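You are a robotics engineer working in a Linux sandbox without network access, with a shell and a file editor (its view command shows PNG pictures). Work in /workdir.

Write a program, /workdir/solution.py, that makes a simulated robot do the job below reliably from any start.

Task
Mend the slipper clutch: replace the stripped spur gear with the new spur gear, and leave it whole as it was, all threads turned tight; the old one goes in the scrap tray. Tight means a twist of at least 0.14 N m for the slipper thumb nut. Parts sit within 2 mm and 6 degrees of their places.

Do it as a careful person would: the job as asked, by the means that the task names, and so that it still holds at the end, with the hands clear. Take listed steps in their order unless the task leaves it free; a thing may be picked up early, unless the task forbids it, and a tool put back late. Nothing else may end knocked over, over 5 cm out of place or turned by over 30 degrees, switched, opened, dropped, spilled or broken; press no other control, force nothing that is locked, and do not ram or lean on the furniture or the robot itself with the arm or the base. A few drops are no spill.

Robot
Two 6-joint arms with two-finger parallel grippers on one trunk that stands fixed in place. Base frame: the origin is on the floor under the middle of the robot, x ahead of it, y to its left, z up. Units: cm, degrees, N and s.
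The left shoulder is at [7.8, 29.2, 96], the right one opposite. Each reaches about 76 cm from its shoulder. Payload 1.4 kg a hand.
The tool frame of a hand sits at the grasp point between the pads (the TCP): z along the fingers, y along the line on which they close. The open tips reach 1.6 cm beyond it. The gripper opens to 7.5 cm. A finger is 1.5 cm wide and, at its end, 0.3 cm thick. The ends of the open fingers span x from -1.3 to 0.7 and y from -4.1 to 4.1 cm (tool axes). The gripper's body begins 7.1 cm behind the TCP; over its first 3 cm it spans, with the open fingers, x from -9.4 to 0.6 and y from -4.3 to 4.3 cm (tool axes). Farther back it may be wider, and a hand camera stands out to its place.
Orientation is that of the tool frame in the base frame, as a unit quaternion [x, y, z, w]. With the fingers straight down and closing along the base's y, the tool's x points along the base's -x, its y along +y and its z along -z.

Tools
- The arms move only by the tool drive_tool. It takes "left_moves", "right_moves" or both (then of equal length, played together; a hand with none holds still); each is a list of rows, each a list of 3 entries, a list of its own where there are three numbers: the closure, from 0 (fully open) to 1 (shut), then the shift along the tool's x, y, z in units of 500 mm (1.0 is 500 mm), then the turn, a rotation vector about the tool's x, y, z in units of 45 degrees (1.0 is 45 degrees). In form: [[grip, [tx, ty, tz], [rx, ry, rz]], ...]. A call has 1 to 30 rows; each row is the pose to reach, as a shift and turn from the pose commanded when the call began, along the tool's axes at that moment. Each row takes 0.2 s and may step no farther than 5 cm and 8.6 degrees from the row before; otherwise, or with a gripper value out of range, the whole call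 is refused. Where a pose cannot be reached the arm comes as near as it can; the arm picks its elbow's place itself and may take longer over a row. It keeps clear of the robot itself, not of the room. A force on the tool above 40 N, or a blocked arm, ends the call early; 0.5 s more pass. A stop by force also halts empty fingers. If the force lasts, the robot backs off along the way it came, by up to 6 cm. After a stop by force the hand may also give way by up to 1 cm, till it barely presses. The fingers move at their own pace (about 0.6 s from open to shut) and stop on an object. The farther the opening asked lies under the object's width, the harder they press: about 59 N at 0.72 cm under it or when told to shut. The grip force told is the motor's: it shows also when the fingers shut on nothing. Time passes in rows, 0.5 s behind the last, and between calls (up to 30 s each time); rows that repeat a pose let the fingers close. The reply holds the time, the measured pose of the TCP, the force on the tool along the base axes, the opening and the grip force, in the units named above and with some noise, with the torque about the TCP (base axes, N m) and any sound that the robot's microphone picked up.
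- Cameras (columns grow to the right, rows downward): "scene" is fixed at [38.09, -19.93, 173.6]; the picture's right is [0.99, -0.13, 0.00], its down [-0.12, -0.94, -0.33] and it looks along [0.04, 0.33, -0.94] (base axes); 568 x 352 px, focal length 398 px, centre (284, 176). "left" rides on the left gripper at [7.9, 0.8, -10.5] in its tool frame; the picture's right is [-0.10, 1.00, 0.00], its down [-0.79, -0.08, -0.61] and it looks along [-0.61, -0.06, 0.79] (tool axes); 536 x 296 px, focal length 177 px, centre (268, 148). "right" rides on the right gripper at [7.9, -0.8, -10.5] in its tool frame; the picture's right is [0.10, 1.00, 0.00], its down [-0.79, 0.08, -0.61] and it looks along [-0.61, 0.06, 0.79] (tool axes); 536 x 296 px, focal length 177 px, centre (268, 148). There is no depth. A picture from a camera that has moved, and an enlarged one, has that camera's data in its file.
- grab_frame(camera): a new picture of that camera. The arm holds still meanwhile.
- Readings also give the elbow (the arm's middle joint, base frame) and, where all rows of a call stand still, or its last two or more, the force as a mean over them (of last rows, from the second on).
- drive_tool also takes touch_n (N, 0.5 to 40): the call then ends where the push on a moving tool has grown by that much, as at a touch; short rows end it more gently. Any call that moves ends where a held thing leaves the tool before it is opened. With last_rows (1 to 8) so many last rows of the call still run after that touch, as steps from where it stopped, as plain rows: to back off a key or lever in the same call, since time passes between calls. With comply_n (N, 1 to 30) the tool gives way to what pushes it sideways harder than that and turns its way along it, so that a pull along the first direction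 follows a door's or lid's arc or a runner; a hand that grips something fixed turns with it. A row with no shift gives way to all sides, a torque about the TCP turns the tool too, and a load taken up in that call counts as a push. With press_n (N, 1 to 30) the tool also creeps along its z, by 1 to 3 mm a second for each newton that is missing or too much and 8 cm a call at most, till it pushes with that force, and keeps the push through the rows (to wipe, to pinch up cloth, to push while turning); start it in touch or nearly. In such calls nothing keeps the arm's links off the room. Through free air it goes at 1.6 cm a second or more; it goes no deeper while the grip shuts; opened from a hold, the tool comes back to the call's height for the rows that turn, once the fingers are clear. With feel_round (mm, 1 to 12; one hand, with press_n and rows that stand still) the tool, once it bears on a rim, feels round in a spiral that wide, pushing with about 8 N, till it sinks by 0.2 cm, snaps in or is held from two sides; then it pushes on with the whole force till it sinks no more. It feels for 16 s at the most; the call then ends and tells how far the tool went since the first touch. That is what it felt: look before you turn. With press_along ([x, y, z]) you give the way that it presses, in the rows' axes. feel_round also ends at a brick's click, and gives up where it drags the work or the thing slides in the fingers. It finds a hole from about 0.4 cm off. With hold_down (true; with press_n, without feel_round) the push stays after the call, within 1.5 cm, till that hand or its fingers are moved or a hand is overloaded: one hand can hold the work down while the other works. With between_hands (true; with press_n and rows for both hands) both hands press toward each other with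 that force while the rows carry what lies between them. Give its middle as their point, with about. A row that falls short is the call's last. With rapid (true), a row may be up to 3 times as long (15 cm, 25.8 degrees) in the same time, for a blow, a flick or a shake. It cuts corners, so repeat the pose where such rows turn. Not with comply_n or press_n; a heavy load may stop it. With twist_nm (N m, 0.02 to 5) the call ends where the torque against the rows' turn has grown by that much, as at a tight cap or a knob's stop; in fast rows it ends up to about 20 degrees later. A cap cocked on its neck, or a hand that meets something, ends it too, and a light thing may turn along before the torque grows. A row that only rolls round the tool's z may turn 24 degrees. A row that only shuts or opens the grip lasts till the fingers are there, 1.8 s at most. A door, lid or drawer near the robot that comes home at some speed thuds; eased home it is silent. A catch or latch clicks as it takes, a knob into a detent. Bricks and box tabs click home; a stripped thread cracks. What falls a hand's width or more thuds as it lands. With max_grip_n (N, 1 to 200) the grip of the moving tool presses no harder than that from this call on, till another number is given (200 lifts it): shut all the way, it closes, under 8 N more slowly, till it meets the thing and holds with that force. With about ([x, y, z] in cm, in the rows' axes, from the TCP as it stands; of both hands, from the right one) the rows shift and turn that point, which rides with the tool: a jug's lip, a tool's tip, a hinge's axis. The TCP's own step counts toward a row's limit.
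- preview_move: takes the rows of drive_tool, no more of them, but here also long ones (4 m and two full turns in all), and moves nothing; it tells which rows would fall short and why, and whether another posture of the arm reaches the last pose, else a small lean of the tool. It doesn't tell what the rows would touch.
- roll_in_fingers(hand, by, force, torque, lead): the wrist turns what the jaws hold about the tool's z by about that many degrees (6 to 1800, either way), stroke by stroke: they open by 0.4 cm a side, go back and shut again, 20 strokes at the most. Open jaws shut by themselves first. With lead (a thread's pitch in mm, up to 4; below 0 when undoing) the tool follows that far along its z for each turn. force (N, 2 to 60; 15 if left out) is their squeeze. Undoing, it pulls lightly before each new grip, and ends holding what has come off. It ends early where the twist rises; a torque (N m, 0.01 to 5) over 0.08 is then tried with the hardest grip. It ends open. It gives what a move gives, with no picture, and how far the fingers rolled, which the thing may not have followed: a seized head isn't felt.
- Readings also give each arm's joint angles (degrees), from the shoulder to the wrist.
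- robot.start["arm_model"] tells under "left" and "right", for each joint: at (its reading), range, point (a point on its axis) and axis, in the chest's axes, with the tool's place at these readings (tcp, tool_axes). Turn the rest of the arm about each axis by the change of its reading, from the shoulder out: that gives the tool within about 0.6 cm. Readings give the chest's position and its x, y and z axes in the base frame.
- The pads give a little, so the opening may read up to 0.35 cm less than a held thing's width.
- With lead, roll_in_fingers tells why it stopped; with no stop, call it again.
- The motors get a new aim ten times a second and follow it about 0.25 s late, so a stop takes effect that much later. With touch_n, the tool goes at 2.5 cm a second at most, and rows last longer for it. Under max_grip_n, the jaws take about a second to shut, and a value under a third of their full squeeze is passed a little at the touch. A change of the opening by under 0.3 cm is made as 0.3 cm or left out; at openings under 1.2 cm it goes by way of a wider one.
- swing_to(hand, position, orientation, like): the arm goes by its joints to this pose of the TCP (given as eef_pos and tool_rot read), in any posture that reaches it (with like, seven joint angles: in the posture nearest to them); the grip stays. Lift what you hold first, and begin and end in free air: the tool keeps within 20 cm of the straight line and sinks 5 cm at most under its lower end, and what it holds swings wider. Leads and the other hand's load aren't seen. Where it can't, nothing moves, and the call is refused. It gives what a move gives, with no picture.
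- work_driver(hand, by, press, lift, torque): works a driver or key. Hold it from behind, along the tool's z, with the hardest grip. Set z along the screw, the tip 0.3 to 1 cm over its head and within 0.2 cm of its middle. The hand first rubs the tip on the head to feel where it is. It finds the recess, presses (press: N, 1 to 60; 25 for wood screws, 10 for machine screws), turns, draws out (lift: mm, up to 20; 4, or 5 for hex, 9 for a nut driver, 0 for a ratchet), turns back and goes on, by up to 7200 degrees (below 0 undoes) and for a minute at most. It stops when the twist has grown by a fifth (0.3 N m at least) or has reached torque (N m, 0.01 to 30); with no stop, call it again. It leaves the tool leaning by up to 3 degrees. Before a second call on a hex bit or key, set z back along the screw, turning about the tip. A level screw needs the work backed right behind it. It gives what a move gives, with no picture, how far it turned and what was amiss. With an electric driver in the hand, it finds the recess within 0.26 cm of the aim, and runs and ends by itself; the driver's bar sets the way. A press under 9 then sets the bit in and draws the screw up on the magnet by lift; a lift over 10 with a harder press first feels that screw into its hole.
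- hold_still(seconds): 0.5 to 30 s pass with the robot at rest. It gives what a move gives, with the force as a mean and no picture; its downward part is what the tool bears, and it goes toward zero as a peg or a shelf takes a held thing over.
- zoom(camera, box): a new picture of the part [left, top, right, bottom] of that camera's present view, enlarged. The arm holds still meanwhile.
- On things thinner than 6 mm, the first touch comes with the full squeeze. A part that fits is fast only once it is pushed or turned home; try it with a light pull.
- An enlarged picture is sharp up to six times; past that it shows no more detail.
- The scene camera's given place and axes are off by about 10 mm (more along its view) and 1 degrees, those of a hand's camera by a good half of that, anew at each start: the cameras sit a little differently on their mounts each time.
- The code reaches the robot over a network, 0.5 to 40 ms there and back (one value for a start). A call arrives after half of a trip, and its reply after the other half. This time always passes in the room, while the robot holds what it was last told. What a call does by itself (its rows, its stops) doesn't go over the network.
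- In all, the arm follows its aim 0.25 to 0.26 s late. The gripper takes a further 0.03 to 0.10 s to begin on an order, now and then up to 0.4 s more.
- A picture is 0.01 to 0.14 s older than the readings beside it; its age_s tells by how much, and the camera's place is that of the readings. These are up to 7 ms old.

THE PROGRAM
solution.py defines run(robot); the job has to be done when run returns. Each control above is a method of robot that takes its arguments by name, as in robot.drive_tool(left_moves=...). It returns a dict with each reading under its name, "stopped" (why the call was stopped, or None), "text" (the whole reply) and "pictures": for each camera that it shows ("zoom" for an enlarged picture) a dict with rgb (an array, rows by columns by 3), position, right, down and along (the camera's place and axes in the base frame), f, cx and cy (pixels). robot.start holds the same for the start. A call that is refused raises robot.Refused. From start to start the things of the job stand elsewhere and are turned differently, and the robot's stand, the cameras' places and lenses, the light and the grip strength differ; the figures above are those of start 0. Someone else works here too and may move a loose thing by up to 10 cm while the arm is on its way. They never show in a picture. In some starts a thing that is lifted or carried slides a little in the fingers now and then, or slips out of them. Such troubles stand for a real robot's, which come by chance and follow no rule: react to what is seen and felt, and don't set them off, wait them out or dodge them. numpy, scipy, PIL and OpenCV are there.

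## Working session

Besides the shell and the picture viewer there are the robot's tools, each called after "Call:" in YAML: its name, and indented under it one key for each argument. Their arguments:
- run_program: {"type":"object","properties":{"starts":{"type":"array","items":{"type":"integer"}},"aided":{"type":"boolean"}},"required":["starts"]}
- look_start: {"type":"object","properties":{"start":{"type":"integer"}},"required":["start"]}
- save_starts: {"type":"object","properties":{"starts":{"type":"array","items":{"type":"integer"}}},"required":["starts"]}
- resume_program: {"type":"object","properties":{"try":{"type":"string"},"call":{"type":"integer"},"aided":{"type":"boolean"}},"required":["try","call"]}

Start 0 reads:
t: 0.0
left_eef_pos: [28.33, 18.13, 101.0]
left_tool_rot: [0.0, 1.0, 0.003, 0.006]
left_wrist_force: [0.0, -0.1, 0.2]
left_torque: [0.03, 0.0, -0.05]
left_gripper_width: 7.5
left_gripper_force: 0.1
left_joint angles: [24.3, 4.3, 0.0, 93.2, 82.0, 90.6, 24.3]
left_elbow: [9.61, 28.41, 122.29]
right_eef_pos: [27.01, -4.69, 101.13]
right_tool_rot: [-0.002, 1.0, 0.002, 0.006]
right_wrist_force: [0.3, 0.0, 0.1]
right_torque: [0.03, -0.01, 0.03]
right_gripper_width: 7.5
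right_gripper_force: 0.1
right_joint angles: [45.0, 19.4, 0.0, 74.5, 85.4, 90.3, 44.8]
right_elbow: [13.6, -22.39, 120.91]
chest position: [-0.01, 0.02, 95.99]
chest axes: [[1.0, 0.0, 0.0], [0.0, 1.0, 0.0], [0.0, 0.0, 1.0]]
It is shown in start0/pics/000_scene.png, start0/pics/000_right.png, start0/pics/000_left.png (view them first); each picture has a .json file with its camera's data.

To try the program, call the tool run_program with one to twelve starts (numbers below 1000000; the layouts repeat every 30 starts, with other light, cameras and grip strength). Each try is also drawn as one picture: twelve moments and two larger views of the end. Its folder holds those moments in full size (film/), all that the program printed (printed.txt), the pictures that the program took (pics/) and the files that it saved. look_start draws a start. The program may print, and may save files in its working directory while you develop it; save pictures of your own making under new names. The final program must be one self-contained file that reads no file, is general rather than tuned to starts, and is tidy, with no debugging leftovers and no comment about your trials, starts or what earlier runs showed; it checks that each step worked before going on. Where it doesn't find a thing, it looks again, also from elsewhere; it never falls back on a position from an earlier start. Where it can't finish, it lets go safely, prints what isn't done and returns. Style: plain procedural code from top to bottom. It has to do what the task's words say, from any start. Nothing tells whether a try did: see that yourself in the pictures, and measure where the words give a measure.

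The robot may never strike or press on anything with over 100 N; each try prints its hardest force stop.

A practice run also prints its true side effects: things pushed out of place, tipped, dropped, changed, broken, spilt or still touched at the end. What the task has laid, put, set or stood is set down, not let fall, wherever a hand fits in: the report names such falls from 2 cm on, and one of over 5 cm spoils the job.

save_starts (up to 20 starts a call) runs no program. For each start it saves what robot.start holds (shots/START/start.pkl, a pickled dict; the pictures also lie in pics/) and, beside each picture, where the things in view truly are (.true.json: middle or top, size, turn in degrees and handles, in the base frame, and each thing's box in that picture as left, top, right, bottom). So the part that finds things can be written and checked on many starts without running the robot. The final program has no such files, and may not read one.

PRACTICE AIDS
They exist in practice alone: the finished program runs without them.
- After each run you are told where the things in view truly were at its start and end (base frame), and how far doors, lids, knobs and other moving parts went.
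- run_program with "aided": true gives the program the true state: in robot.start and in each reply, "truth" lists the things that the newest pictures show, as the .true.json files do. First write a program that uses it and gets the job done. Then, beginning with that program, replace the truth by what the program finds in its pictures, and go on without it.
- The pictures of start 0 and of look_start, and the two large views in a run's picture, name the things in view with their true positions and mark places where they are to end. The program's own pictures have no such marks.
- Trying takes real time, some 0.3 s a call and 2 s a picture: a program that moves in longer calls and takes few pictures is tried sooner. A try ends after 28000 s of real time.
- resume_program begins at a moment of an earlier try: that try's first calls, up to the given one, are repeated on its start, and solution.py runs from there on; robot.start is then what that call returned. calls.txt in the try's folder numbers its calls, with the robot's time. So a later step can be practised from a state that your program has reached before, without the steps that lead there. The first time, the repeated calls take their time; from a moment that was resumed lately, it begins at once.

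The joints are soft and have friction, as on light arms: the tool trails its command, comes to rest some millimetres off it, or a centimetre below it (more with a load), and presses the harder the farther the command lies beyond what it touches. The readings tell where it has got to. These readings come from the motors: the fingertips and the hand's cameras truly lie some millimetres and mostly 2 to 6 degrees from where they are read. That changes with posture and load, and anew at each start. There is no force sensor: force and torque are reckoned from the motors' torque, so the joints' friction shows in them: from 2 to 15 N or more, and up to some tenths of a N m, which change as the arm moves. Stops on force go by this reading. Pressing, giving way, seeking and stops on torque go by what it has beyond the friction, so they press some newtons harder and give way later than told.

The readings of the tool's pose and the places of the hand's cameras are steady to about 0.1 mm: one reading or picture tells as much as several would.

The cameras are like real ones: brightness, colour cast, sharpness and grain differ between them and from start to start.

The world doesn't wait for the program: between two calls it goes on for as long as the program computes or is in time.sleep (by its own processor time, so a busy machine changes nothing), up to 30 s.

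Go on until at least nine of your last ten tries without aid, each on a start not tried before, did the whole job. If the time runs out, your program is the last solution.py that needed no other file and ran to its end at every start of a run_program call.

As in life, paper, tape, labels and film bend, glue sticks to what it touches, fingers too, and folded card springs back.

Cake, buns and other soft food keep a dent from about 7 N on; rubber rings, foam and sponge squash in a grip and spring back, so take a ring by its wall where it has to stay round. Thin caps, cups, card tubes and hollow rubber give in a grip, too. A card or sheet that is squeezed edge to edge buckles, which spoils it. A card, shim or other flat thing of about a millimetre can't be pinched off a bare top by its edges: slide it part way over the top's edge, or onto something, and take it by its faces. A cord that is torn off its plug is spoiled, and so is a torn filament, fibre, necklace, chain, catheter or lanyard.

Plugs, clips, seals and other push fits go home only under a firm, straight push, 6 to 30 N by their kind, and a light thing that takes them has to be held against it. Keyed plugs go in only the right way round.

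```bash
cd /workdir; ls -laR . | head -50; cat start0/pics/*.json; nproc; free -g; python3 -V
```

```text
.:
total 16
drwxr-xr-x  4 agent agent 4096 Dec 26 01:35 .
drwxr-xr-x 22 root  root  4096 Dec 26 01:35 ..
drwxr-xr-x  2 agent agent 4096 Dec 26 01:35 pics
drwxr-xr-x  3 agent agent 4096 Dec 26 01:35 start0

./pics:
total 8
drwxr-xr-x 2 agent agent 4096 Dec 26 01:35 .
drwxr-xr-x 4 agent agent 4096 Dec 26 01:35 ..

./start0:
total 12
drwxr-xr-x 3 agent agent 4096 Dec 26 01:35 .
drwxr-xr-x 4 agent agent 4096 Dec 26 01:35 ..
drwxr-xr-x 2 agent agent 4096 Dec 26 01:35 pics

./start0/pics:
total 792
drwxr-xr-x 2 agent agent   4096 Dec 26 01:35 .
drwxr-xr-x 3 agent agent   4096 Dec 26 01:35 ..
-rw-r--r-- 1 agent agent    194 Jan  1  1970 000_left.json
-rw-r--r-- 1 agent agent 213480 Jan  1  1970 000_left.png
-rw-r--r-- 1 agent agent    195 Jan  1  1970 000_right.json
-rw-r--r-- 1 agent agent 240327 Jan  1  1970 000_right.png
-rw-r--r-- 1 agent agent    194 Jan  1  1970 000_scene.json
-rw-r--r-- 1 agent agent 330799 Jan  1  1970 000_scene.png
{"position": [20.24, 18.8, 111.41], "right": [0.0958, 0.9954, 0.0085], "down": [0.7791, -0.0803, 0.6218], "along": [0.6196, -0.053, -0.7832], "f": 176.8, "cx": 268.0, "cy": 148.0, "age_s": 0.03}{"position": [19.08, -5.59, 111.52], "right": [-0.1038, 0.9946, 0.0035], "down": [0.7785, 0.0791, 0.6225], "along": [0.619, 0.0674, -0.7826], "f": 176.8, "cx": 268.0, "cy": 148.0, "age_s": 0.049}{"position": [38.09, -19.93, 173.6], "right": [0.992, -0.1259, 0.0], "down": [-0.1187, -0.9355, -0.3329], "along": [0.0419, 0.3303, -0.943], "f": 397.8, "cx": 284.0, "cy": 176.0, "age_s": 0.021}2
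               total        used        free      shared  buff/cache   available
Mem:               3           0           3           0           0           3
Swap:              0           0           0
Python 3.13.15
```

View /workdir/start0/pics/000_scene.png

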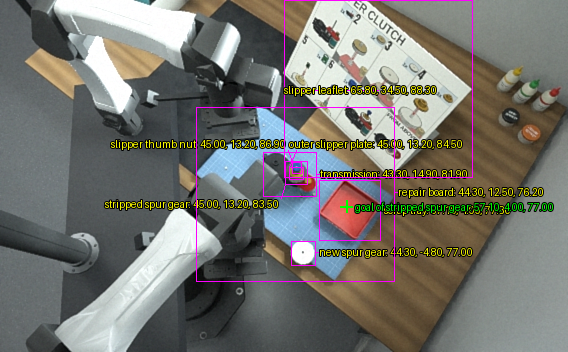

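View /workdir/start0/pics/000_right.png

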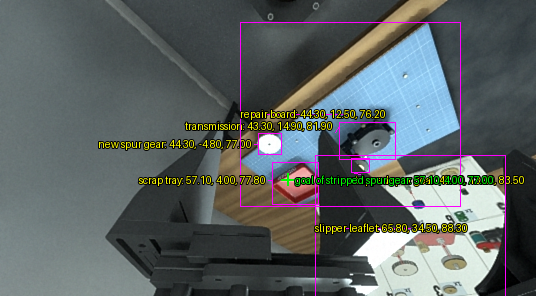

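View /workdir/start0/pics/000_left.png

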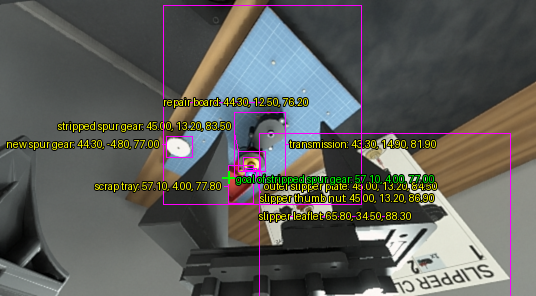

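Call:
save_starts:
  starts: [0,1,2,3,4,5,6,7,8,9,10,11,12,13,14,15,16,17,18,19]

```text
shots/0: start.pkl, pics/000_scene.true.json, pics/000_right.true.json, pics/000_left.true.json
shots/1: start.pkl, pics/000_scene.true.json, pics/000_right.true.json, pics/000_left.true.json
shots/2: start.pkl, pics/000_scene.true.json, pics/000_right.true.json, pics/000_left.true.json
shots/3: start.pkl, pics/000_scene.true.json, pics/000_right.true.json, pics/000_left.true.json
shots/4: start.pkl, pics/000_scene.true.json, pics/000_right.true.json, pics/000_left.true.json
shots/5: start.pkl, pics/000_scene.true.json, pics/000_right.true.json, pics/000_left.true.json
shots/6: start.pkl, pics/000_scene.true.json, pics/000_right.true.json, pics/000_left.true.json
shots/7: start.pkl, pics/000_scene.true.json, pics/000_right.true.json, pics/000_left.true.json
shots/8: start.pkl, pics/000_scene.true.json, pics/000_right.true.json, pics/000_left.true.json
shots/9: start.pkl, pics/000_scene.true.json, pics/000_right.true.json, pics/000_left.true.json
shots/10: start.pkl, pics/000_scene.true.json, pics/000_right.true.json, pics/000_left.true.json
shots/11: start.pkl, pics/000_scene.true.json, pics/000_right.true.json, pics/000_left.true.json
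shots/12: start.pkl, pics/000_scene.true.json, pics/000_right.true.json, pics/000_left.true.json
shots/13: start.pkl, pics/000_scene.true.json, pics/000_right.true.json, pics/000_left.true.json
shots/14: start.pkl, pics/000_scene.true.json, pics/000_right.true.json, pics/000_left.true.json
shots/15: start.pkl, pics/000_scene.true.json, pics/000_right.true.json, pics/000_left.true.json
shots/16: start.pkl, pics/000_scene.true.json, pics/000_right.true.json, pics/000_left.true.json
shots/17: start.pkl, pics/000_scene.true.json, pics/000_right.true.json, pics/000_left.true.json
shots/18: start.pkl, pics/000_scene.true.json, pics/000_right.true.json, pics/000_left.true.json
shots/19: start.pkl, pics/000_scene.true.json, pics/000_right.true.json, pics/000_left.true.json
```

Call:
save_starts:
  starts: [20,21,22,23,24,25,26,27,28,29]

```text
shots/20: start.pkl, pics/000_scene.true.json, pics/000_right.true.json, pics/000_left.true.json
shots/21: start.pkl, pics/000_scene.true.json, pics/000_right.true.json, pics/000_left.true.json
shots/22: start.pkl, pics/000_scene.true.json, pics/000_right.true.json, pics/000_left.true.json
shots/23: start.pkl, pics/000_scene.true.json, pics/000_right.true.json, pics/000_left.true.json
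shots/24: start.pkl, pics/000_scene.true.json, pics/000_right.true.json, pics/000_left.true.json
shots/25: start.pkl, pics/000_scene.true.json, pics/000_right.true.json, pics/000_left.true.json
shots/26: start.pkl, pics/000_scene.true.json, pics/000_right.true.json, pics/000_left.true.json
shots/27: start.pkl, pics/000_scene.true.json, pics/000_right.true.json, pics/000_left.true.json
shots/28: start.pkl, pics/000_scene.true.json, pics/000_right.true.json, pics/000_left.true.json
shots/29: start.pkl, pics/000_scene.true.json, pics/000_right.true.json, pics/000_left.true.json
```

```bash
cd /workdir; ls -la shots/0 shots/0/pics; cat shots/0/pics/000_scene.true.json; echo; python3 -c "
import pickle
d=pickle.load(open('shots/0/start.pkl','rb'))
for k,v in d.items():
    if k!='pictures': print(k,':',v)
for k,v in d['pictures'].items():
    print(k,{a:(b if a!='rgb' else b.shape) for a,b in v.items()})
"
```

```text
shots/0:
total 1532
drwxr-xr-x  3 agent agent    4096 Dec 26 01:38 .
drwxr-xr-x 32 agent agent    4096 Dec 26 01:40 ..
drwxr-xr-x  2 agent agent    4096 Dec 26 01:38 pics
-rw-r--r--  1 agent agent 1556405 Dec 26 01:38 start.pkl

shots/0/pics:
total 804
drwxr-xr-x 2 agent agent   4096 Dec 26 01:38 .
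drwxr-xr-x 3 agent agent   4096 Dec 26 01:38 ..
-rw-r--r-- 1 agent agent    194 Jan  1  1970 000_left.json
-rw-r--r-- 1 agent agent 208340 Jan  1  1970 000_left.png
-rw-r--r-- 1 agent agent   1444 Jan  1  1970 000_left.true.json
-rw-r--r-- 1 agent agent    195 Jan  1  1970 000_right.json
-rw-r--r-- 1 agent agent 243058 Jan  1  1970 000_right.png
-rw-r--r-- 1 agent agent   1387 Jan  1  1970 000_right.true.json
-rw-r--r-- 1 agent agent    194 Jan  1  1970 000_scene.json
-rw-r--r-- 1 agent agent 332407 Jan  1  1970 000_scene.png
-rw-r--r-- 1 agent agent   1444 Jan  1  1970 000_scene.true.json
{"time_s": 0.0, "things": [{"name": "new spur gear", "centre": [44.3, -4.8, 77.0], "size": [5.3, 5.3, 0.8], "yaw": -91.0, "tilt": 0, "foot_top_z": [76.6, 77.4], "box": [291, 241, 315, 265]}, {"name": "outer slipper plate", "centre": [45.0, 13.2, 84.5], "size": [3.4, 3.4, 1.2], "yaw": -45.0, "tilt": 0, "foot_top_z": [83.9, 85.1], "box": [289, 167, 303, 179]}, {"name": "slipper thumb nut", "centre": [45.0, 13.2, 86.9], "size": [2.1, 2.0, 1.1], "yaw": -45.0, "tilt": 0, "foot_top_z": [86.4, 87.5], "box": [292, 162, 301, 173]}, {"name": "stripped spur gear", "centre": [45.0, 13.2, 83.5], "size": [5.3, 5.3, 0.8], "yaw": -45.0, "tilt": 0, "foot_top_z": [83.1, 83.9], "box": [285, 161, 307, 184]}, {"name": "scrap tray", "top": [57.1, 4.0, 77.0], "size": [10.4, 10.4], "yaw": -45.0}, {"name": "transmission", "centre": [43.3, 14.9, 81.9], "size": [16.0, 6.7, 10.7], "yaw": -45.0, "tilt": 0, "foot_top_z": [76.6, 87.3], "box": [263, 152, 316, 196]}, {"name": "repair board", "centre": [44.3, 12.5, 76.2], "size": [44.0, 26.0, 2.5], "yaw": -45.0, "tilt": 0, "foot_top_z": [75.0, 77.5], "box": [196, 107, 394, 281]}, {"name": "scrap tray", "centre": [57.1, 4.0, 77.8], "size": [11.0, 11.0, 2.4], "yaw": -45.0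, "tilt": 0, "foot_top_z": [76.6, 79.0], "box": [319, 180, 380, 240]}, {"name": "slipper leaflet", "centre": [65.8, 34.5, 88.3], "size": [42.0, 19.3, 26.5], "yaw": -56.0, "tilt": 0, "foot_top_z": [75.0, 101.5], "box": [284, 0, 472, 177]}]}
stopped : None
text : t: 0.0
left_eef_pos: [28.33, 18.13, 101.0]
left_tool_rot: [0.0, 1.0, 0.003, 0.006]
left_wrist_force: [0.0, -0.1, 0.2]
left_torque: [0.03, 0.0, -0.05]
left_gripper_width: 7.5
left_gripper_force: 0.1
left_joint angles: [24.3, 4.3, 0.0, 93.2, 82.0, 90.6, 24.3]
left_elbow: [9.61, 28.41, 122.29]
right_eef_pos: [27.01, -4.69, 101.13]
right_tool_rot: [-0.002, 1.0, 0.002, 0.006]
right_wrist_force: [0.3, 0.0, 0.1]
right_torque: [0.03, -0.01, 0.03]
right_gripper_width: 7.5
right_gripper_force: 0.1
right_joint angles: [45.0, 19.4, 0.0, 74.5, 85.4, 90.3, 44.8]
right_elbow: [13.6, -22.39, 120.91]
chest position: [-0.01, 0.02, 95.99]
chest axes: [[1.0, 0.0, 0.0], [0.0, 1.0, 0.0], [0.0, 0.0, 1.0]]
t : 0.0
left_eef_pos : [28.33, 18.13, 101.0]
left_tool_rot : [0.0, 1.0, 0.003, 0.006]
left_wrist_force : [0.0, -0.1, 0.2]
left_torque : [0.03, 0.0, -0.05]
left_gripper_width : 7.5
left_gripper_force : 0.1
left_joint angles : [24.3, 4.3, 0.0, 93.2, 82.0, 90.6, 24.3]
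left_elbow : [9.61, 28.41, 122.29]
right_eef_pos : [27.01, -4.69, 101.13]
right_tool_rot : [-0.002, 1.0, 0.002, 0.006]
right_wrist_force : [0.3, 0.0, 0.1]
right_torque : [0.03, -0.01, 0.03]
right_gripper_width : 7.5
right_gripper_force : 0.1
right_joint angles : [45.0, 19.4, 0.0, 74.5, 85.4, 90.3, 44.8]
right_elbow : [13.6, -22.39, 120.91]
chest position : [-0.01, 0.02, 95.99]
chest axes : [[1.0, 0.0, 0.0], [0.0, 1.0, 0.0], [0.0, 0.0, 1.0]]
arm_model : {'left': {'at': [24.3, 4.31, 0.0, 93.19, 82.03, 90.6, 24.29], 'range': [[-148.0, 173.0], [-88.0, 118.0], [0.0, 0.0], [2.0, 175.0], [-88.0, 88.0], [2.0, 178.0], [-118.0, 118.0]], 'point': [[6.0, 30.0, -4.09], [7.82, 29.17, 0.0], [7.82, 29.17, 0.0], [9.63, 28.36, 26.33], [32.48, 18.04, 29.07], [36.14, 16.39, 21.71], [32.58, 18.04, 18.14]], 'axis': [[0.0, 0.0, -1.0], [0.4115, 0.9114, 0.0], [0.0, 0.0, 0.0], [0.4115, 0.9114, 0.0], [0.4115, 0.9114, 0.0], [0.9114, -0.4115, 0.0081], [-0.0117, -0.0062, 0.9999]], 'slides': [False, False, False, False, False, False, False], 'tcp': [28.33, 18.12, 4.99], 'tool_axes': [[-0.9999, 0.0002, -0.0117], [0.0001, 1.0, 0.0062], [0.0117, 0.0062, -0.9999]]}, 'right': {'at': [45.04, 19.4, 0.0, 74.54, 85.45, 90.32, 44.78], 'range': [[-148.0, 173.0], [-88.0, 118.0], [0.0, 0.0], [2.0, 175.0], [-88.0, 88.0], [2.0, 178.0], [-118.0, 118.0]], 'point': [[6.0, -30.0, -4.09], [7.41, -28.58, 0.0], [7.41, -28.58, 0.0], [13.61, -22.38, 24.9], [31.17, -4.79, 29.21], [34.02, -1.94, 21.85], [31.27, -4.72, 18.28]], 'axis': [[0.0, 0.0, 1.0], [-0.7076, 0.7066, 0.0], [0.0, 0.0, 0.0], [-0.7076, 0.7066, 0.0], [-0.7076, 0.7066, 0.0], [-0.7065, -0.7076, -0.0108], [0.0115, 0.0037, -0.9999]], 'slides': [False, False, False, False, False, False, False], 'tcp': [27.02, -4.69, 5.13], 'tool_axes': [[-0.9999, -0.0046, -0.0115],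 [-0.0046, 1.0, 0.0036], [0.0115, 0.0037, -0.9999]]}}
scene {'position': array([ 38.09, -19.93, 173.6 ]), 'right': array([ 0.992 , -0.1259,  0.    ]), 'down': array([-0.1187, -0.9355, -0.3329]), 'along': array([ 0.0419,  0.3303, -0.943 ]), 'f': 397.8, 'cx': 284.0, 'cy': 176.0, 'age_s': 0.021, 'rgb': (352, 568, 3)}
right {'position': array([ 19.08,  -5.59, 111.52]), 'right': array([-0.1038,  0.9946,  0.0035]), 'down': array([0.7785, 0.0791, 0.6225]), 'along': array([ 0.619 ,  0.0674, -0.7826]), 'f': 176.8, 'cx': 268.0, 'cy': 148.0, 'age_s': 0.049, 'rgb': (296, 536, 3)}
left {'position': array([ 20.24,  18.8 , 111.41]), 'right': array([0.0958, 0.9954, 0.0085]), 'down': array([ 0.7791, -0.0803,  0.6218]), 'along': array([ 0.6196, -0.053 , -0.7832]), 'f': 176.8, 'cx': 268.0, 'cy': 148.0, 'age_s': 0.03, 'rgb': (296, 536, 3)}
```

```bash
cd /workdir; python3 -c "
from PIL import Image
for g in range(3):
    im=Image.new('RGB',(568*3,352*4))
    for i in range(10):
        s=g*10+i
        im.paste(Image.open(f'shots/{s}/pics/000_scene.png'),((i%3)*568,(i//3)*352))
    im.save(f'pics/mont{g}.png')
"; pip list 2>/dev/null
```

```text
(no output)
```

View /workdir/pics/mont0.png

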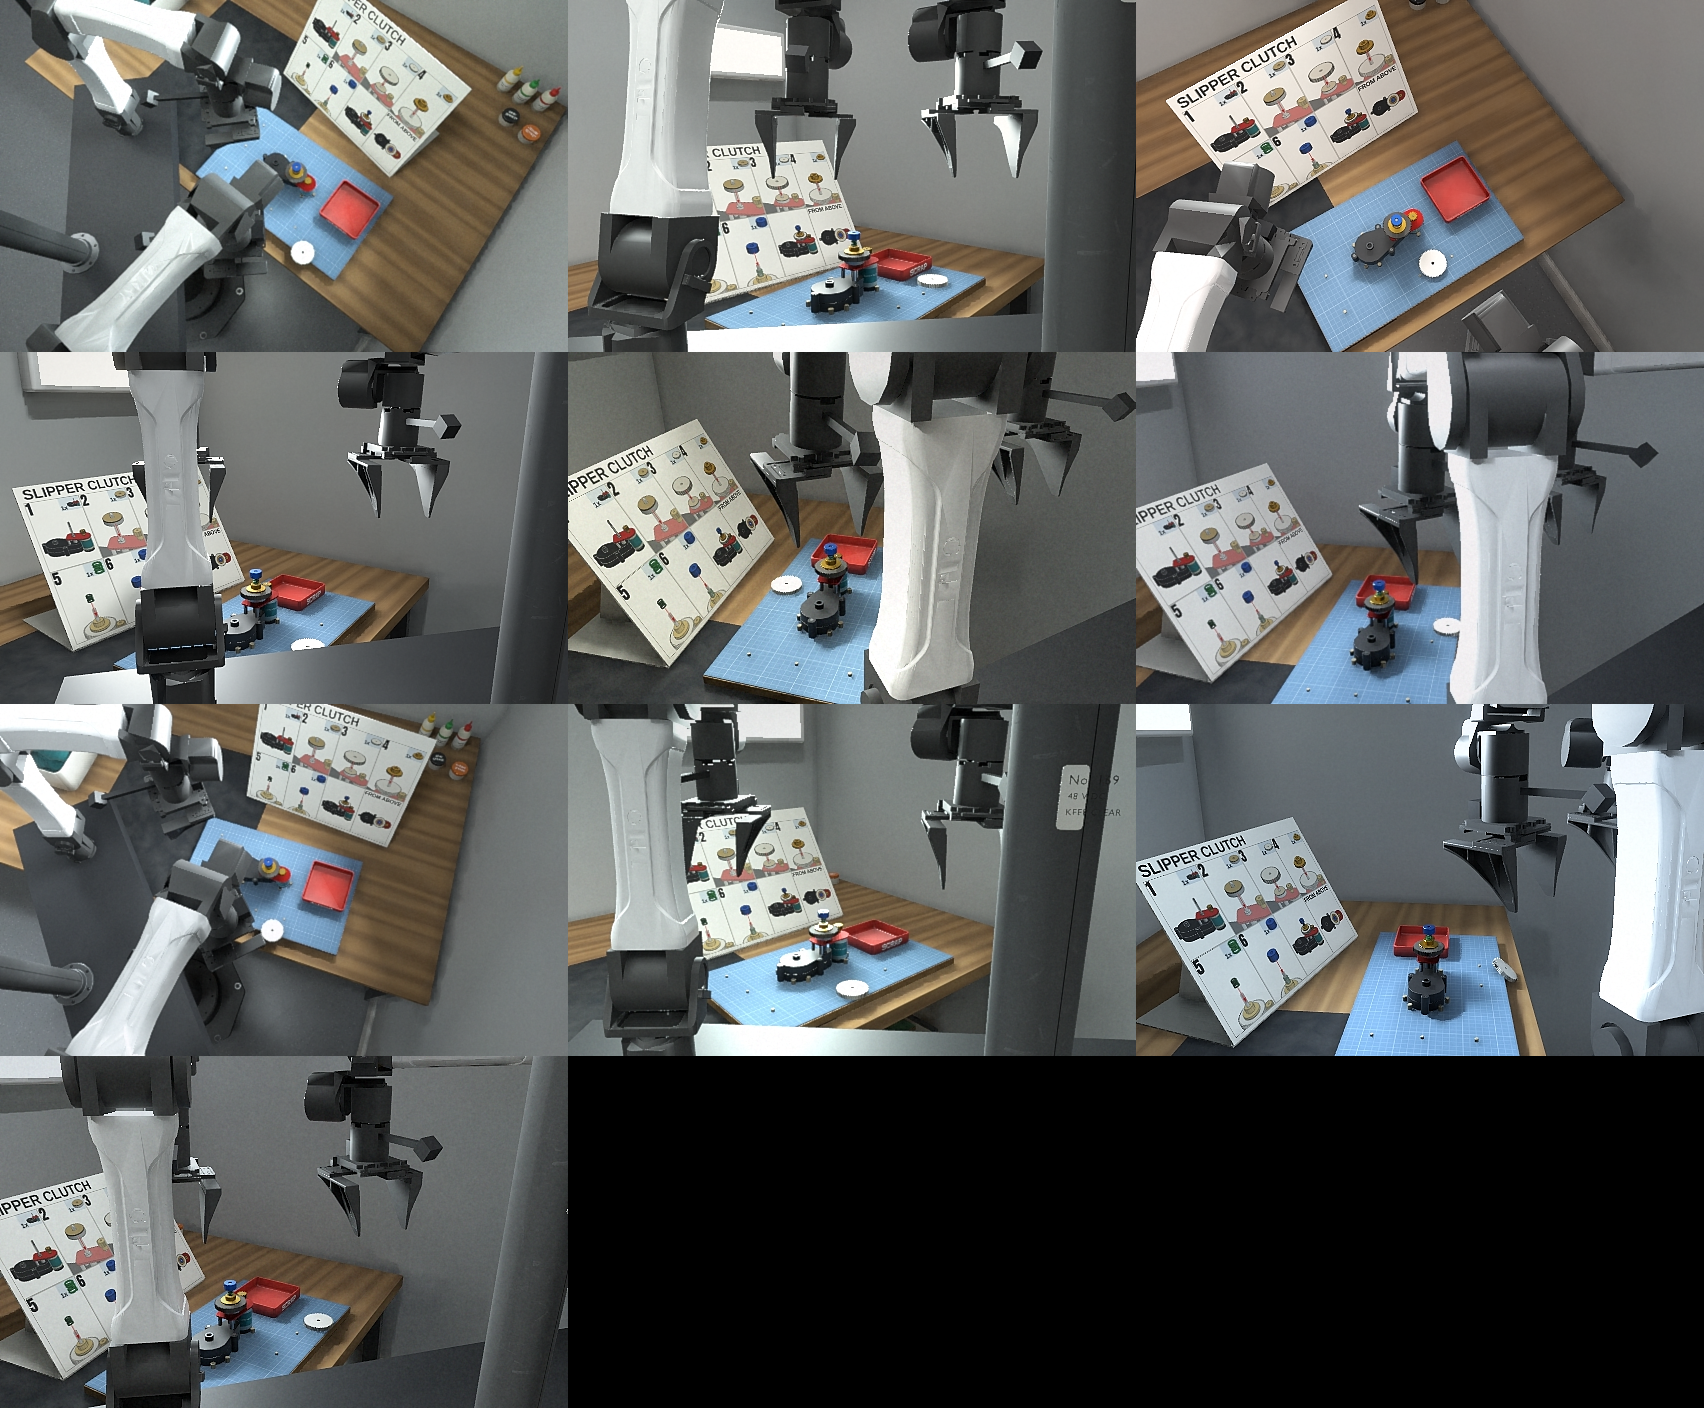

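```bash
cd /workdir; python3 -c "
import json,pickle
for s in range(30):
    T={}
    for c in ['scene','left','right']:
        for t in json.load(open(f'shots/{s}/pics/000_{c}.true.json'))['things']:
            if 'centre' in t: T[t['name']]=t
    d=pickle.load(open(f'shots/{s}/start.pkl','rb'))
    print(s, ' | '.join(f\"{n.split()[0]+n.split()[-1][:2]} {T[n]['centre']} {T[n]['yaw']:.0f}\" if n in T else n+' --' for n in ['new spur gear','stripped spur gear','scrap tray','repair board','slipper leaflet']), [n for n in T if n not in ['new spur gear','stripped spur gear','scrap tray','repair board','slipper leaflet','transmission','outer slipper plate','slipper thumb nut']], d['chest position'])
"
```

```text
0 newge [44.3, -4.8, 77.0] -91 | strippedge [45.0, 13.2, 83.5] -45 | scraptr [57.1, 4.0, 77.8] -45 | repairbo [44.3, 12.5, 76.2] -45 | slipperle [65.8, 34.5, 88.3] -56 [] [-0.01, 0.02, 95.99]
1 newge [52.2, -5.0, 77.0] 128 | strippedge [48.6, 9.7, 83.5] -45 | scraptr [60.6, 0.5, 77.8] -45 | repairbo [47.9, 9.0, 76.2] -45 | slipperle [68.5, 27.7, 88.3] -54 ['inner slipper plate', 'slipper spring'] [-0.01, 0.01, 96.0]
2 newge [47.9, 12.0, 77.0] 145 | strippedge [52.1, 20.3, 83.5] -45 | scrap tray -- | repairbo [51.4, 19.6, 76.2] -45 | slipperle [71.4, 44.2, 88.3] -40 [] [0.0, -0.01, 96.0]
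3 newge [31.5, 10.0, 77.0] -51 | strippedge [41.5, 16.8, 83.5] -45 | scraptr [53.5, 7.6, 77.8] -45 | repairbo [40.8, 16.1, 76.2] -45 | slipperle [62.9, 37.4, 88.3] -52 [] [0.01, 0.01, 96.0]
4 newge [56.6, 21.8, 77.0] 108 | strippedge [48.6, 16.8, 83.5] -45 | scraptr [60.6, 7.6, 77.8] -45 | repairbo [47.9, 16.1, 76.2] -45 | slipperle [68.9, 37.4, 88.3] -42 [] [0.01, 0.0, 96.0]
5 newge [46.8, 1.7, 77.0] 116 | strippedge [52.1, 13.2, 83.5] -45 | scrap tray -- | repairbo [51.4, 12.5, 76.2] -45 | slipper leaflet -- [] [-0.01, -0.02, 96.01]
6 newge [39.4, -6.9, 77.0] -72 | strippedge [45.0, 6.2, 83.5] -45 | scraptr [57.1, -3.0, 77.8] -45 | repairbo [44.3, 5.4, 76.2] -45 | slipper leaflet -- [] [0.01, -0.0, 96.0]
7 newge [41.9, 14.2, 77.0] 113 | strippedge [52.1, 20.3, 83.5] -45 | scrap tray -- | repairbo [51.4, 19.6, 76.2] -45 | slipper leaflet -- ['inner slipper plate'] [-0.0, -0.01, 96.01]
8 newge [46.0, -0.7, 76.9] -140 | strippedge [52.1, 13.2, 83.5] -45 | scrap tray -- | repairbo [51.4, 12.5, 76.2] -45 | slipper leaflet -- [] [0.03, 0.0, 96.0]
9 newge [42.1, 0.1, 77.0] -108 | strippedge [41.5, 16.8, 83.5] -45 | scraptr [53.5, 7.6, 77.8] -45 | repairbo [40.8, 16.1, 76.2] -45 | slipperle [60.6, 38.4, 88.3] -39 [] [-0.01, -0.0, 95.99]
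10 newge [42.3, -13.2, 76.4] -80 | strippedge [45.0, 6.2, 83.5] -45 | scraptr [57.1, -3.0, 77.8] -45 | repairbo [44.3, 5.4, 76.2] -45 | slipperle [69.3, 28.2, 88.3] -40 [] [0.01, -0.0, 96.01]
11 newge [42.6, -2.9, 77.0] 66 | strippedge [45.0, 13.2, 83.5] -45 | scraptr [57.1, 4.0, 77.8] -45 | repairbo [44.3, 12.5, 76.2] -45 | slipperle [62.1, 39.3, 88.3] -62 [] [0.0, 0.0, 96.0]
12 newge [47.7, -6.3, 77.0] 21 | strippedge [45.0, 13.2, 83.5] -45 | scraptr [57.1, 4.0, 77.8] -45 | repairbo [44.3, 12.5, 76.2] -45 | slipperle [65.5, 36.3, 88.3] -55 [] [0.0, -0.01, 95.99]
13 newge [35.2, -2.4, 77.0] -140 | strippedge [38.0, 13.2, 83.5] -45 | scraptr [50.0, 4.0, 77.8] -45 | repairbo [37.3, 12.5, 76.2] -45 | slipperle [55.7, 40.3, 88.3] -49 [] [0.0, -0.01, 96.0]
14 newge [37.2, -13.2, 76.9] 80 | strippedge [41.5, 2.6, 83.5] -45 | scraptr [53.5, -6.6, 77.8] -45 | repairbo [40.8, 1.9, 76.2] -45 | slipperle [62.6, 27.8, 88.3] -36 [] [0.0, -0.0, 96.01]
15 newge [36.8, 2.7, 77.0] 69 | strippedge [45.0, 6.2, 83.5] -45 | scraptr [57.1, -3.0, 77.8] -45 | repairbo [44.3, 5.4, 76.2] -45 | slipper leaflet -- [] [-0.01, -0.0, 95.99]
16 newge [46.7, 16.6, 77.0] 33 | strippedge [41.5, 9.7, 83.5] -45 | scraptr [53.5, 0.5, 77.8] -45 | repairbo [40.8, 9.0, 76.2] -45 | slipperle [61.6, 29.0, 88.3] -52 [] [0.0, 0.02, 96.01]
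17 newge [47.0, -9.3, 76.7] 45 | strippedge [48.6, 9.7, 83.5] -45 | scraptr [60.6, 0.5, 77.8] -45 | repairbo [47.9, 9.0, 76.2] -45 | slipper leaflet -- [] [0.01, 0.01, 96.0]
18 newge [50.1, 6.2, 77.0] -173 | strippedge [45.0, -0.9, 83.5] -45 | scraptr [49.1, -18.0, 77.8] 125 | repairbo [44.3, -1.6, 76.2] -45 | slipper leaflet -- [] [-0.01, 0.0, 96.0]
19 newge [33.0, 0.2, 77.0] 55 | strippedge [38.0, 13.2, 83.5] -45 | scraptr [50.0, 4.0, 77.8] -45 | repairbo [37.3, 12.5, 76.2] -45 | slipperle [58.9, 36.9, 88.3] -58 [] [-0.01, 0.0, 95.99]
20 newge [51.2, 1.1, 77.0] 149 | strippedge [48.6, 16.8, 83.5] -45 | scraptr [60.6, 7.6, 77.8] -45 | repairbo [47.9, 16.1, 76.2] -45 | slipperle [65.4, 40.3, 88.3] -30 ['inner slipper plate'] [-0.01, 0.01, 96.0]
21 newge [53.5, 4.2, 77.0] 149 | strippedge [52.1, 20.3, 83.5] -45 | scraptr [64.1, 11.1, 77.8] -45 | repairbo [51.4, 19.6, 76.2] -45 | slipper leaflet -- ['inner slipper plate'] [-0.01, -0.0, 96.01]
22 newge [34.0, 13.6, 77.0] -123 | strippedge [45.0, 20.3, 83.5] -45 | scraptr [47.9, 2.1, 77.8] 47 | repairbo [44.3, 19.6, 76.2] -45 | slipperle [60.8, 42.3, 88.3] -36 [] [0.0, -0.01, 96.0]
23 newge [37.4, -6.7, 76.7] 164 | strippedge [45.0, 6.2, 83.5] -45 | scraptr [52.9, -5.0, 77.8] -42 | repairbo [44.3, 5.4, 76.2] -45 | slipperle [64.0, 32.5, 88.3] -32 [] [-0.01, 0.01, 95.99]
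24 newge [49.4, 1.0, 77.0] 22 | strippedge [48.6, 16.8, 83.5] -45 | scraptr [60.6, 7.6, 77.8] -45 | repairbo [47.9, 16.1, 76.2] -45 | slipper leaflet -- [] [0.01, 0.01, 95.99]
25 newge [45.1, 3.9, 77.0] 14 | strippedge [52.1, 13.2, 83.5] -45 | scraptr [59.6, -1.9, 77.8] 135 | repairbo [51.4, 12.5, 76.2] -45 | slipper leaflet -- [] [0.01, -0.01, 95.99]
26 newge [48.7, -12.7, 77.0] 121 | strippedge [45.0, 6.2, 83.5] -45 | scraptr [57.1, -3.0, 77.8] -45 | repairbo [44.3, 5.4, 76.2] -45 | slipper leaflet -- [] [-0.01, 0.01, 96.01]
27 newge [42.6, 0.1, 77.0] 13 | strippedge [48.6, 9.7, 83.5] -45 | scraptr [52.5, -8.8, 77.8] -150 | repairbo [47.9, 9.0, 76.2] -45 | slipper leaflet -- [] [-0.01, -0.01, 95.99]
28 newge [43.1, 3.9, 77.0] -17 | strippedge [52.1, 13.2, 83.5] -45 | scrap tray -- | repairbo [51.4, 12.5, 76.2] -45 | slipperle [69.4, 37.4, 88.3] -42 [] [-0.0, 0.0, 95.99]
29 newge [51.2, -3.0, 77.0] -44 | strippedge [48.6, 16.8, 83.5] -45 | scraptr [60.6, 7.6, 77.8] -45 | repairbo [47.9, 16.1, 76.2] -45 | slipperle [70.5, 38.5, 88.3] -58 [] [0.01, -0.0, 96.01]
```

```bash
cd /workdir; cat > solution.py <<'EOF'
import numpy as np
from PIL import Image
def run(robot):
    print(robot.start['truth'])
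    for t in robot.start['truth'] if isinstance(robot.start['truth'],list) else []:
        pass
    p=robot.start['pictures']['scene']
    def proj(X):
        d=np.array(X)-p['position']
        z=d@p['along']
        return p['cx']+p['f']*(d@p['right'])/z, p['cy']+p['f']*(d@p['down'])/z
    T={t['name']:t for t in robot.start['truth'] if 'centre' in t}
    u,v=proj(T['stripped spur gear']['centre'])
    for k,(w,h) in enumerate([(47,29),(30,30),(90,56)]):
        r=robot.zoom(camera='scene',box=[int(u-w),int(v-h),int(u+w),int(v+h)])
        print(r['text'])
        z=r['pictures']['zoom']
        print({a:(b if a!='rgb' else b.shape) for a,b in z.items()})
    u,v=proj(T['new spur gear']['centre'])
    r=robot.zoom(camera='scene',box=[int(u-30),int(v-20),int(u+30),int(v+20)])
    for b in [[0,110,240,330],[0,130,120,230],[90,120,220,220],[0,220,140,330],[110,200,230,290]]:
        r=robot.zoom(camera='scene',box=b)
EOF
```

```text
(no output)
```

Call:
run_program:
  starts: [8]
  aided: true

```text
start 8: the program ran to its end; ended at 0 s after 9 calls; force stops 0; side effects: none; picture: runs/003_start8/film.png
truly, at the start (base frame, cm): new spur gear middle [46.0, -0.7, 76.9], turned -140.0 degrees; outer slipper plate middle [52.1, 13.2, 84.5], turned -45.0 degrees; slipper thumb nut middle [52.1, 13.2, 86.9], turned -45.0 degrees; stripped spur gear middle [52.1, 13.2, 83.5], turned -45.0 degrees; scrap tray top [64.1, 4.0, 77.0], turned -45.0 degrees; transmission middle [50.4, 14.9, 81.9], turned -45.0 degrees; repair board middle [51.4, 12.5, 76.2], turned -45.0 degrees
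truly, at the end (base frame, cm): new spur gear middle [46.0, -0.7, 76.9], turned -140.0 degrees; outer slipper plate middle [52.1, 13.2, 84.5], turned -45.0 degrees; slipper thumb nut middle [52.1, 13.2, 86.9], turned -45.0 degrees; stripped spur gear middle [52.1, 13.2, 83.5], turned -45.0 degrees; scrap tray top [64.1, 4.0, 77.0], turned -45.0 degrees; transmission middle [50.4, 14.9, 81.9], turned -45.0 degrees; repair board middle [51.4, 12.5, 76.2], turned -45.0 degrees
[{'name': 'new spur gear', 'centre': [46.0, -0.7, 76.9], 'size': [5.3, 5.3, 0.8], 'yaw': -140.0, 'tilt': 38, 'foot_top_z': [74.9, 79.0]}, {'name': 'outer slipper plate', 'centre': [52.1, 13.2, 84.5], 'size': [3.4, 3.4, 1.2], 'yaw': -45.0, 'tilt': 0, 'foot_top_z': [83.9, 85.1]}, {'name': 'slipper thumb nut', 'centre': [52.1, 13.2, 86.9], 'size': [2.1, 2.0, 1.1], 'yaw': -45.0, 'tilt': 0, 'foot_top_z': [86.4, 87.5]}, {'name': 'stripped spur gear', 'centre': [52.1, 13.2, 83.5], 'size': [5.3, 5.3, 0.8], 'yaw': -45.0, 'tilt': 0, 'foot_top_z': [83.1, 83.9]}, {'name': 'scrap tray', 'top': [64.1, 4.0, 77.0], 'size': [10.4, 10.4], 'yaw': -45.0}, {'name': 'transmission', 'centre': [50.4, 14.9, 81.9], 'size': [16.0, 6.7, 10.7], 'yaw': -45.0, 'tilt': 0, 'foot_top_z': [76.6, 87.3]}, {'name': 'repair board', 'centre': [51.4, 12.5, 76.2], 'size': [44.0, 26.0, 2.5], 'yaw': -45.0, 'tilt': 0, 'foot_top_z': [75.0, 77.5]}]
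6.04 times; it has an f, cx and cy of its own
{'position': array([ -6.08,  65.52, 118.93]), 'right': array([-0.6589, -0.7522,  0.    ]), 'down': array([-0.2234,  0.1957, -0.9549]), 'along': array([ 0.7183, -0.6292, -0.297 ]), 'f': 2921.9, 'cx': 253.8, 'cy': -186.6, 'age_s': 0.07, 'rgb': (352, 568, 3)}
5.87 times; it has an f, cx and cy of its own
{'position': array([ -6.08,  65.52, 118.93]), 'right': array([-0.6589, -0.7522,  0.    ]), 'down': array([-0.2234,  0.1957, -0.9549]), 'along': array([ 0.7183, -0.6292, -0.297 ]), 'f': 2836.9, 'cx': 254.7, 'cy': -176.0, 'age_s': 0.043, 'rgb': (352, 568, 3)}
3.14 times; it has an f, cx and cy of its own
{'position': array([ -6.08,  65.52, 118.93]), 'right': array([-0.6589, -0.7522,  0.    ]), 'down': array([-0.2234,  0.1957, -0.9549]), 'along': array([ 0.7183, -0.6292, -0.297 ]), 'f': 1519.7, 'cx': 268.3, 'cy': -12.6, 'age_s': 0.083, 'rgb': (352, 568, 3)}
```

```bash
cd /workdir; ls -R runs/003_start8; cat runs/003_start8/calls.txt; cat > mont.py <<'EOF'
import sys
from PIL import Image, ImageDraw
def mont(files,out,cols=3,scale=1,label=True):
    ims=[Image.open(f).convert('RGB') for f in files]
    w=max(i.width for i in ims);h=max(i.height for i in ims)
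    w=int(w*scale);h=int(h*scale)
    rows=(len(ims)+cols-1)//cols
    M=Image.new('RGB',(w*cols,h*rows))
    for k,i in enumerate(ims):
        i=i.resize((int(i.width*scale),int(i.height*scale)),Image.LANCZOS)
        if label: ImageDraw.Draw(i).text((3,3),'/'.join(files[k].split('/')[-3:]),fill=(255,255,0))
        M.paste(i,((k%cols)*w,(k//cols)*h))
    M.save(out)
if __name__=='__main__':
    mont(sys.argv[4:],sys.argv[1],int(sys.argv[2]),float(sys.argv[3]))
EOF
python3 mont.py pics/m.png 3 1 runs/003_start8/pics/*zoom*.png
```

```text
runs/003_start8:
calls.txt
film
film.png
pics
printed.txt
solution.py

runs/003_start8/film:
00_0s.png
01_0s.png
02_0s.png
03_0s.png
04_0s.png
05_0s.png
06_0s.png
07_0s.png
08_0s.png
09_0s.png
10_0s.png
11_0s.png

runs/003_start8/pics:
000_left.json
000_left.png
000_right.json
000_right.png
000_scene.json
000_scene.png
001_zoom.json
001_zoom.png
002_zoom.json
002_zoom.png
003_zoom.json
003_zoom.png
004_zoom.json
004_zoom.png
005_zoom.json
005_zoom.png
006_zoom.json
006_zoom.png
007_zoom.json
007_zoom.png
008_zoom.json
008_zoom.png
009_zoom.json
009_zoom.png
1 0.0 s zoom
2 0.1 s zoom
3 0.1 s zoom
4 0.2 s zoom
5 0.2 s zoom
6 0.2 s zoom
7 0.3 s zoom
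8 0.3 s zoom
9 0.4 s zoom
```

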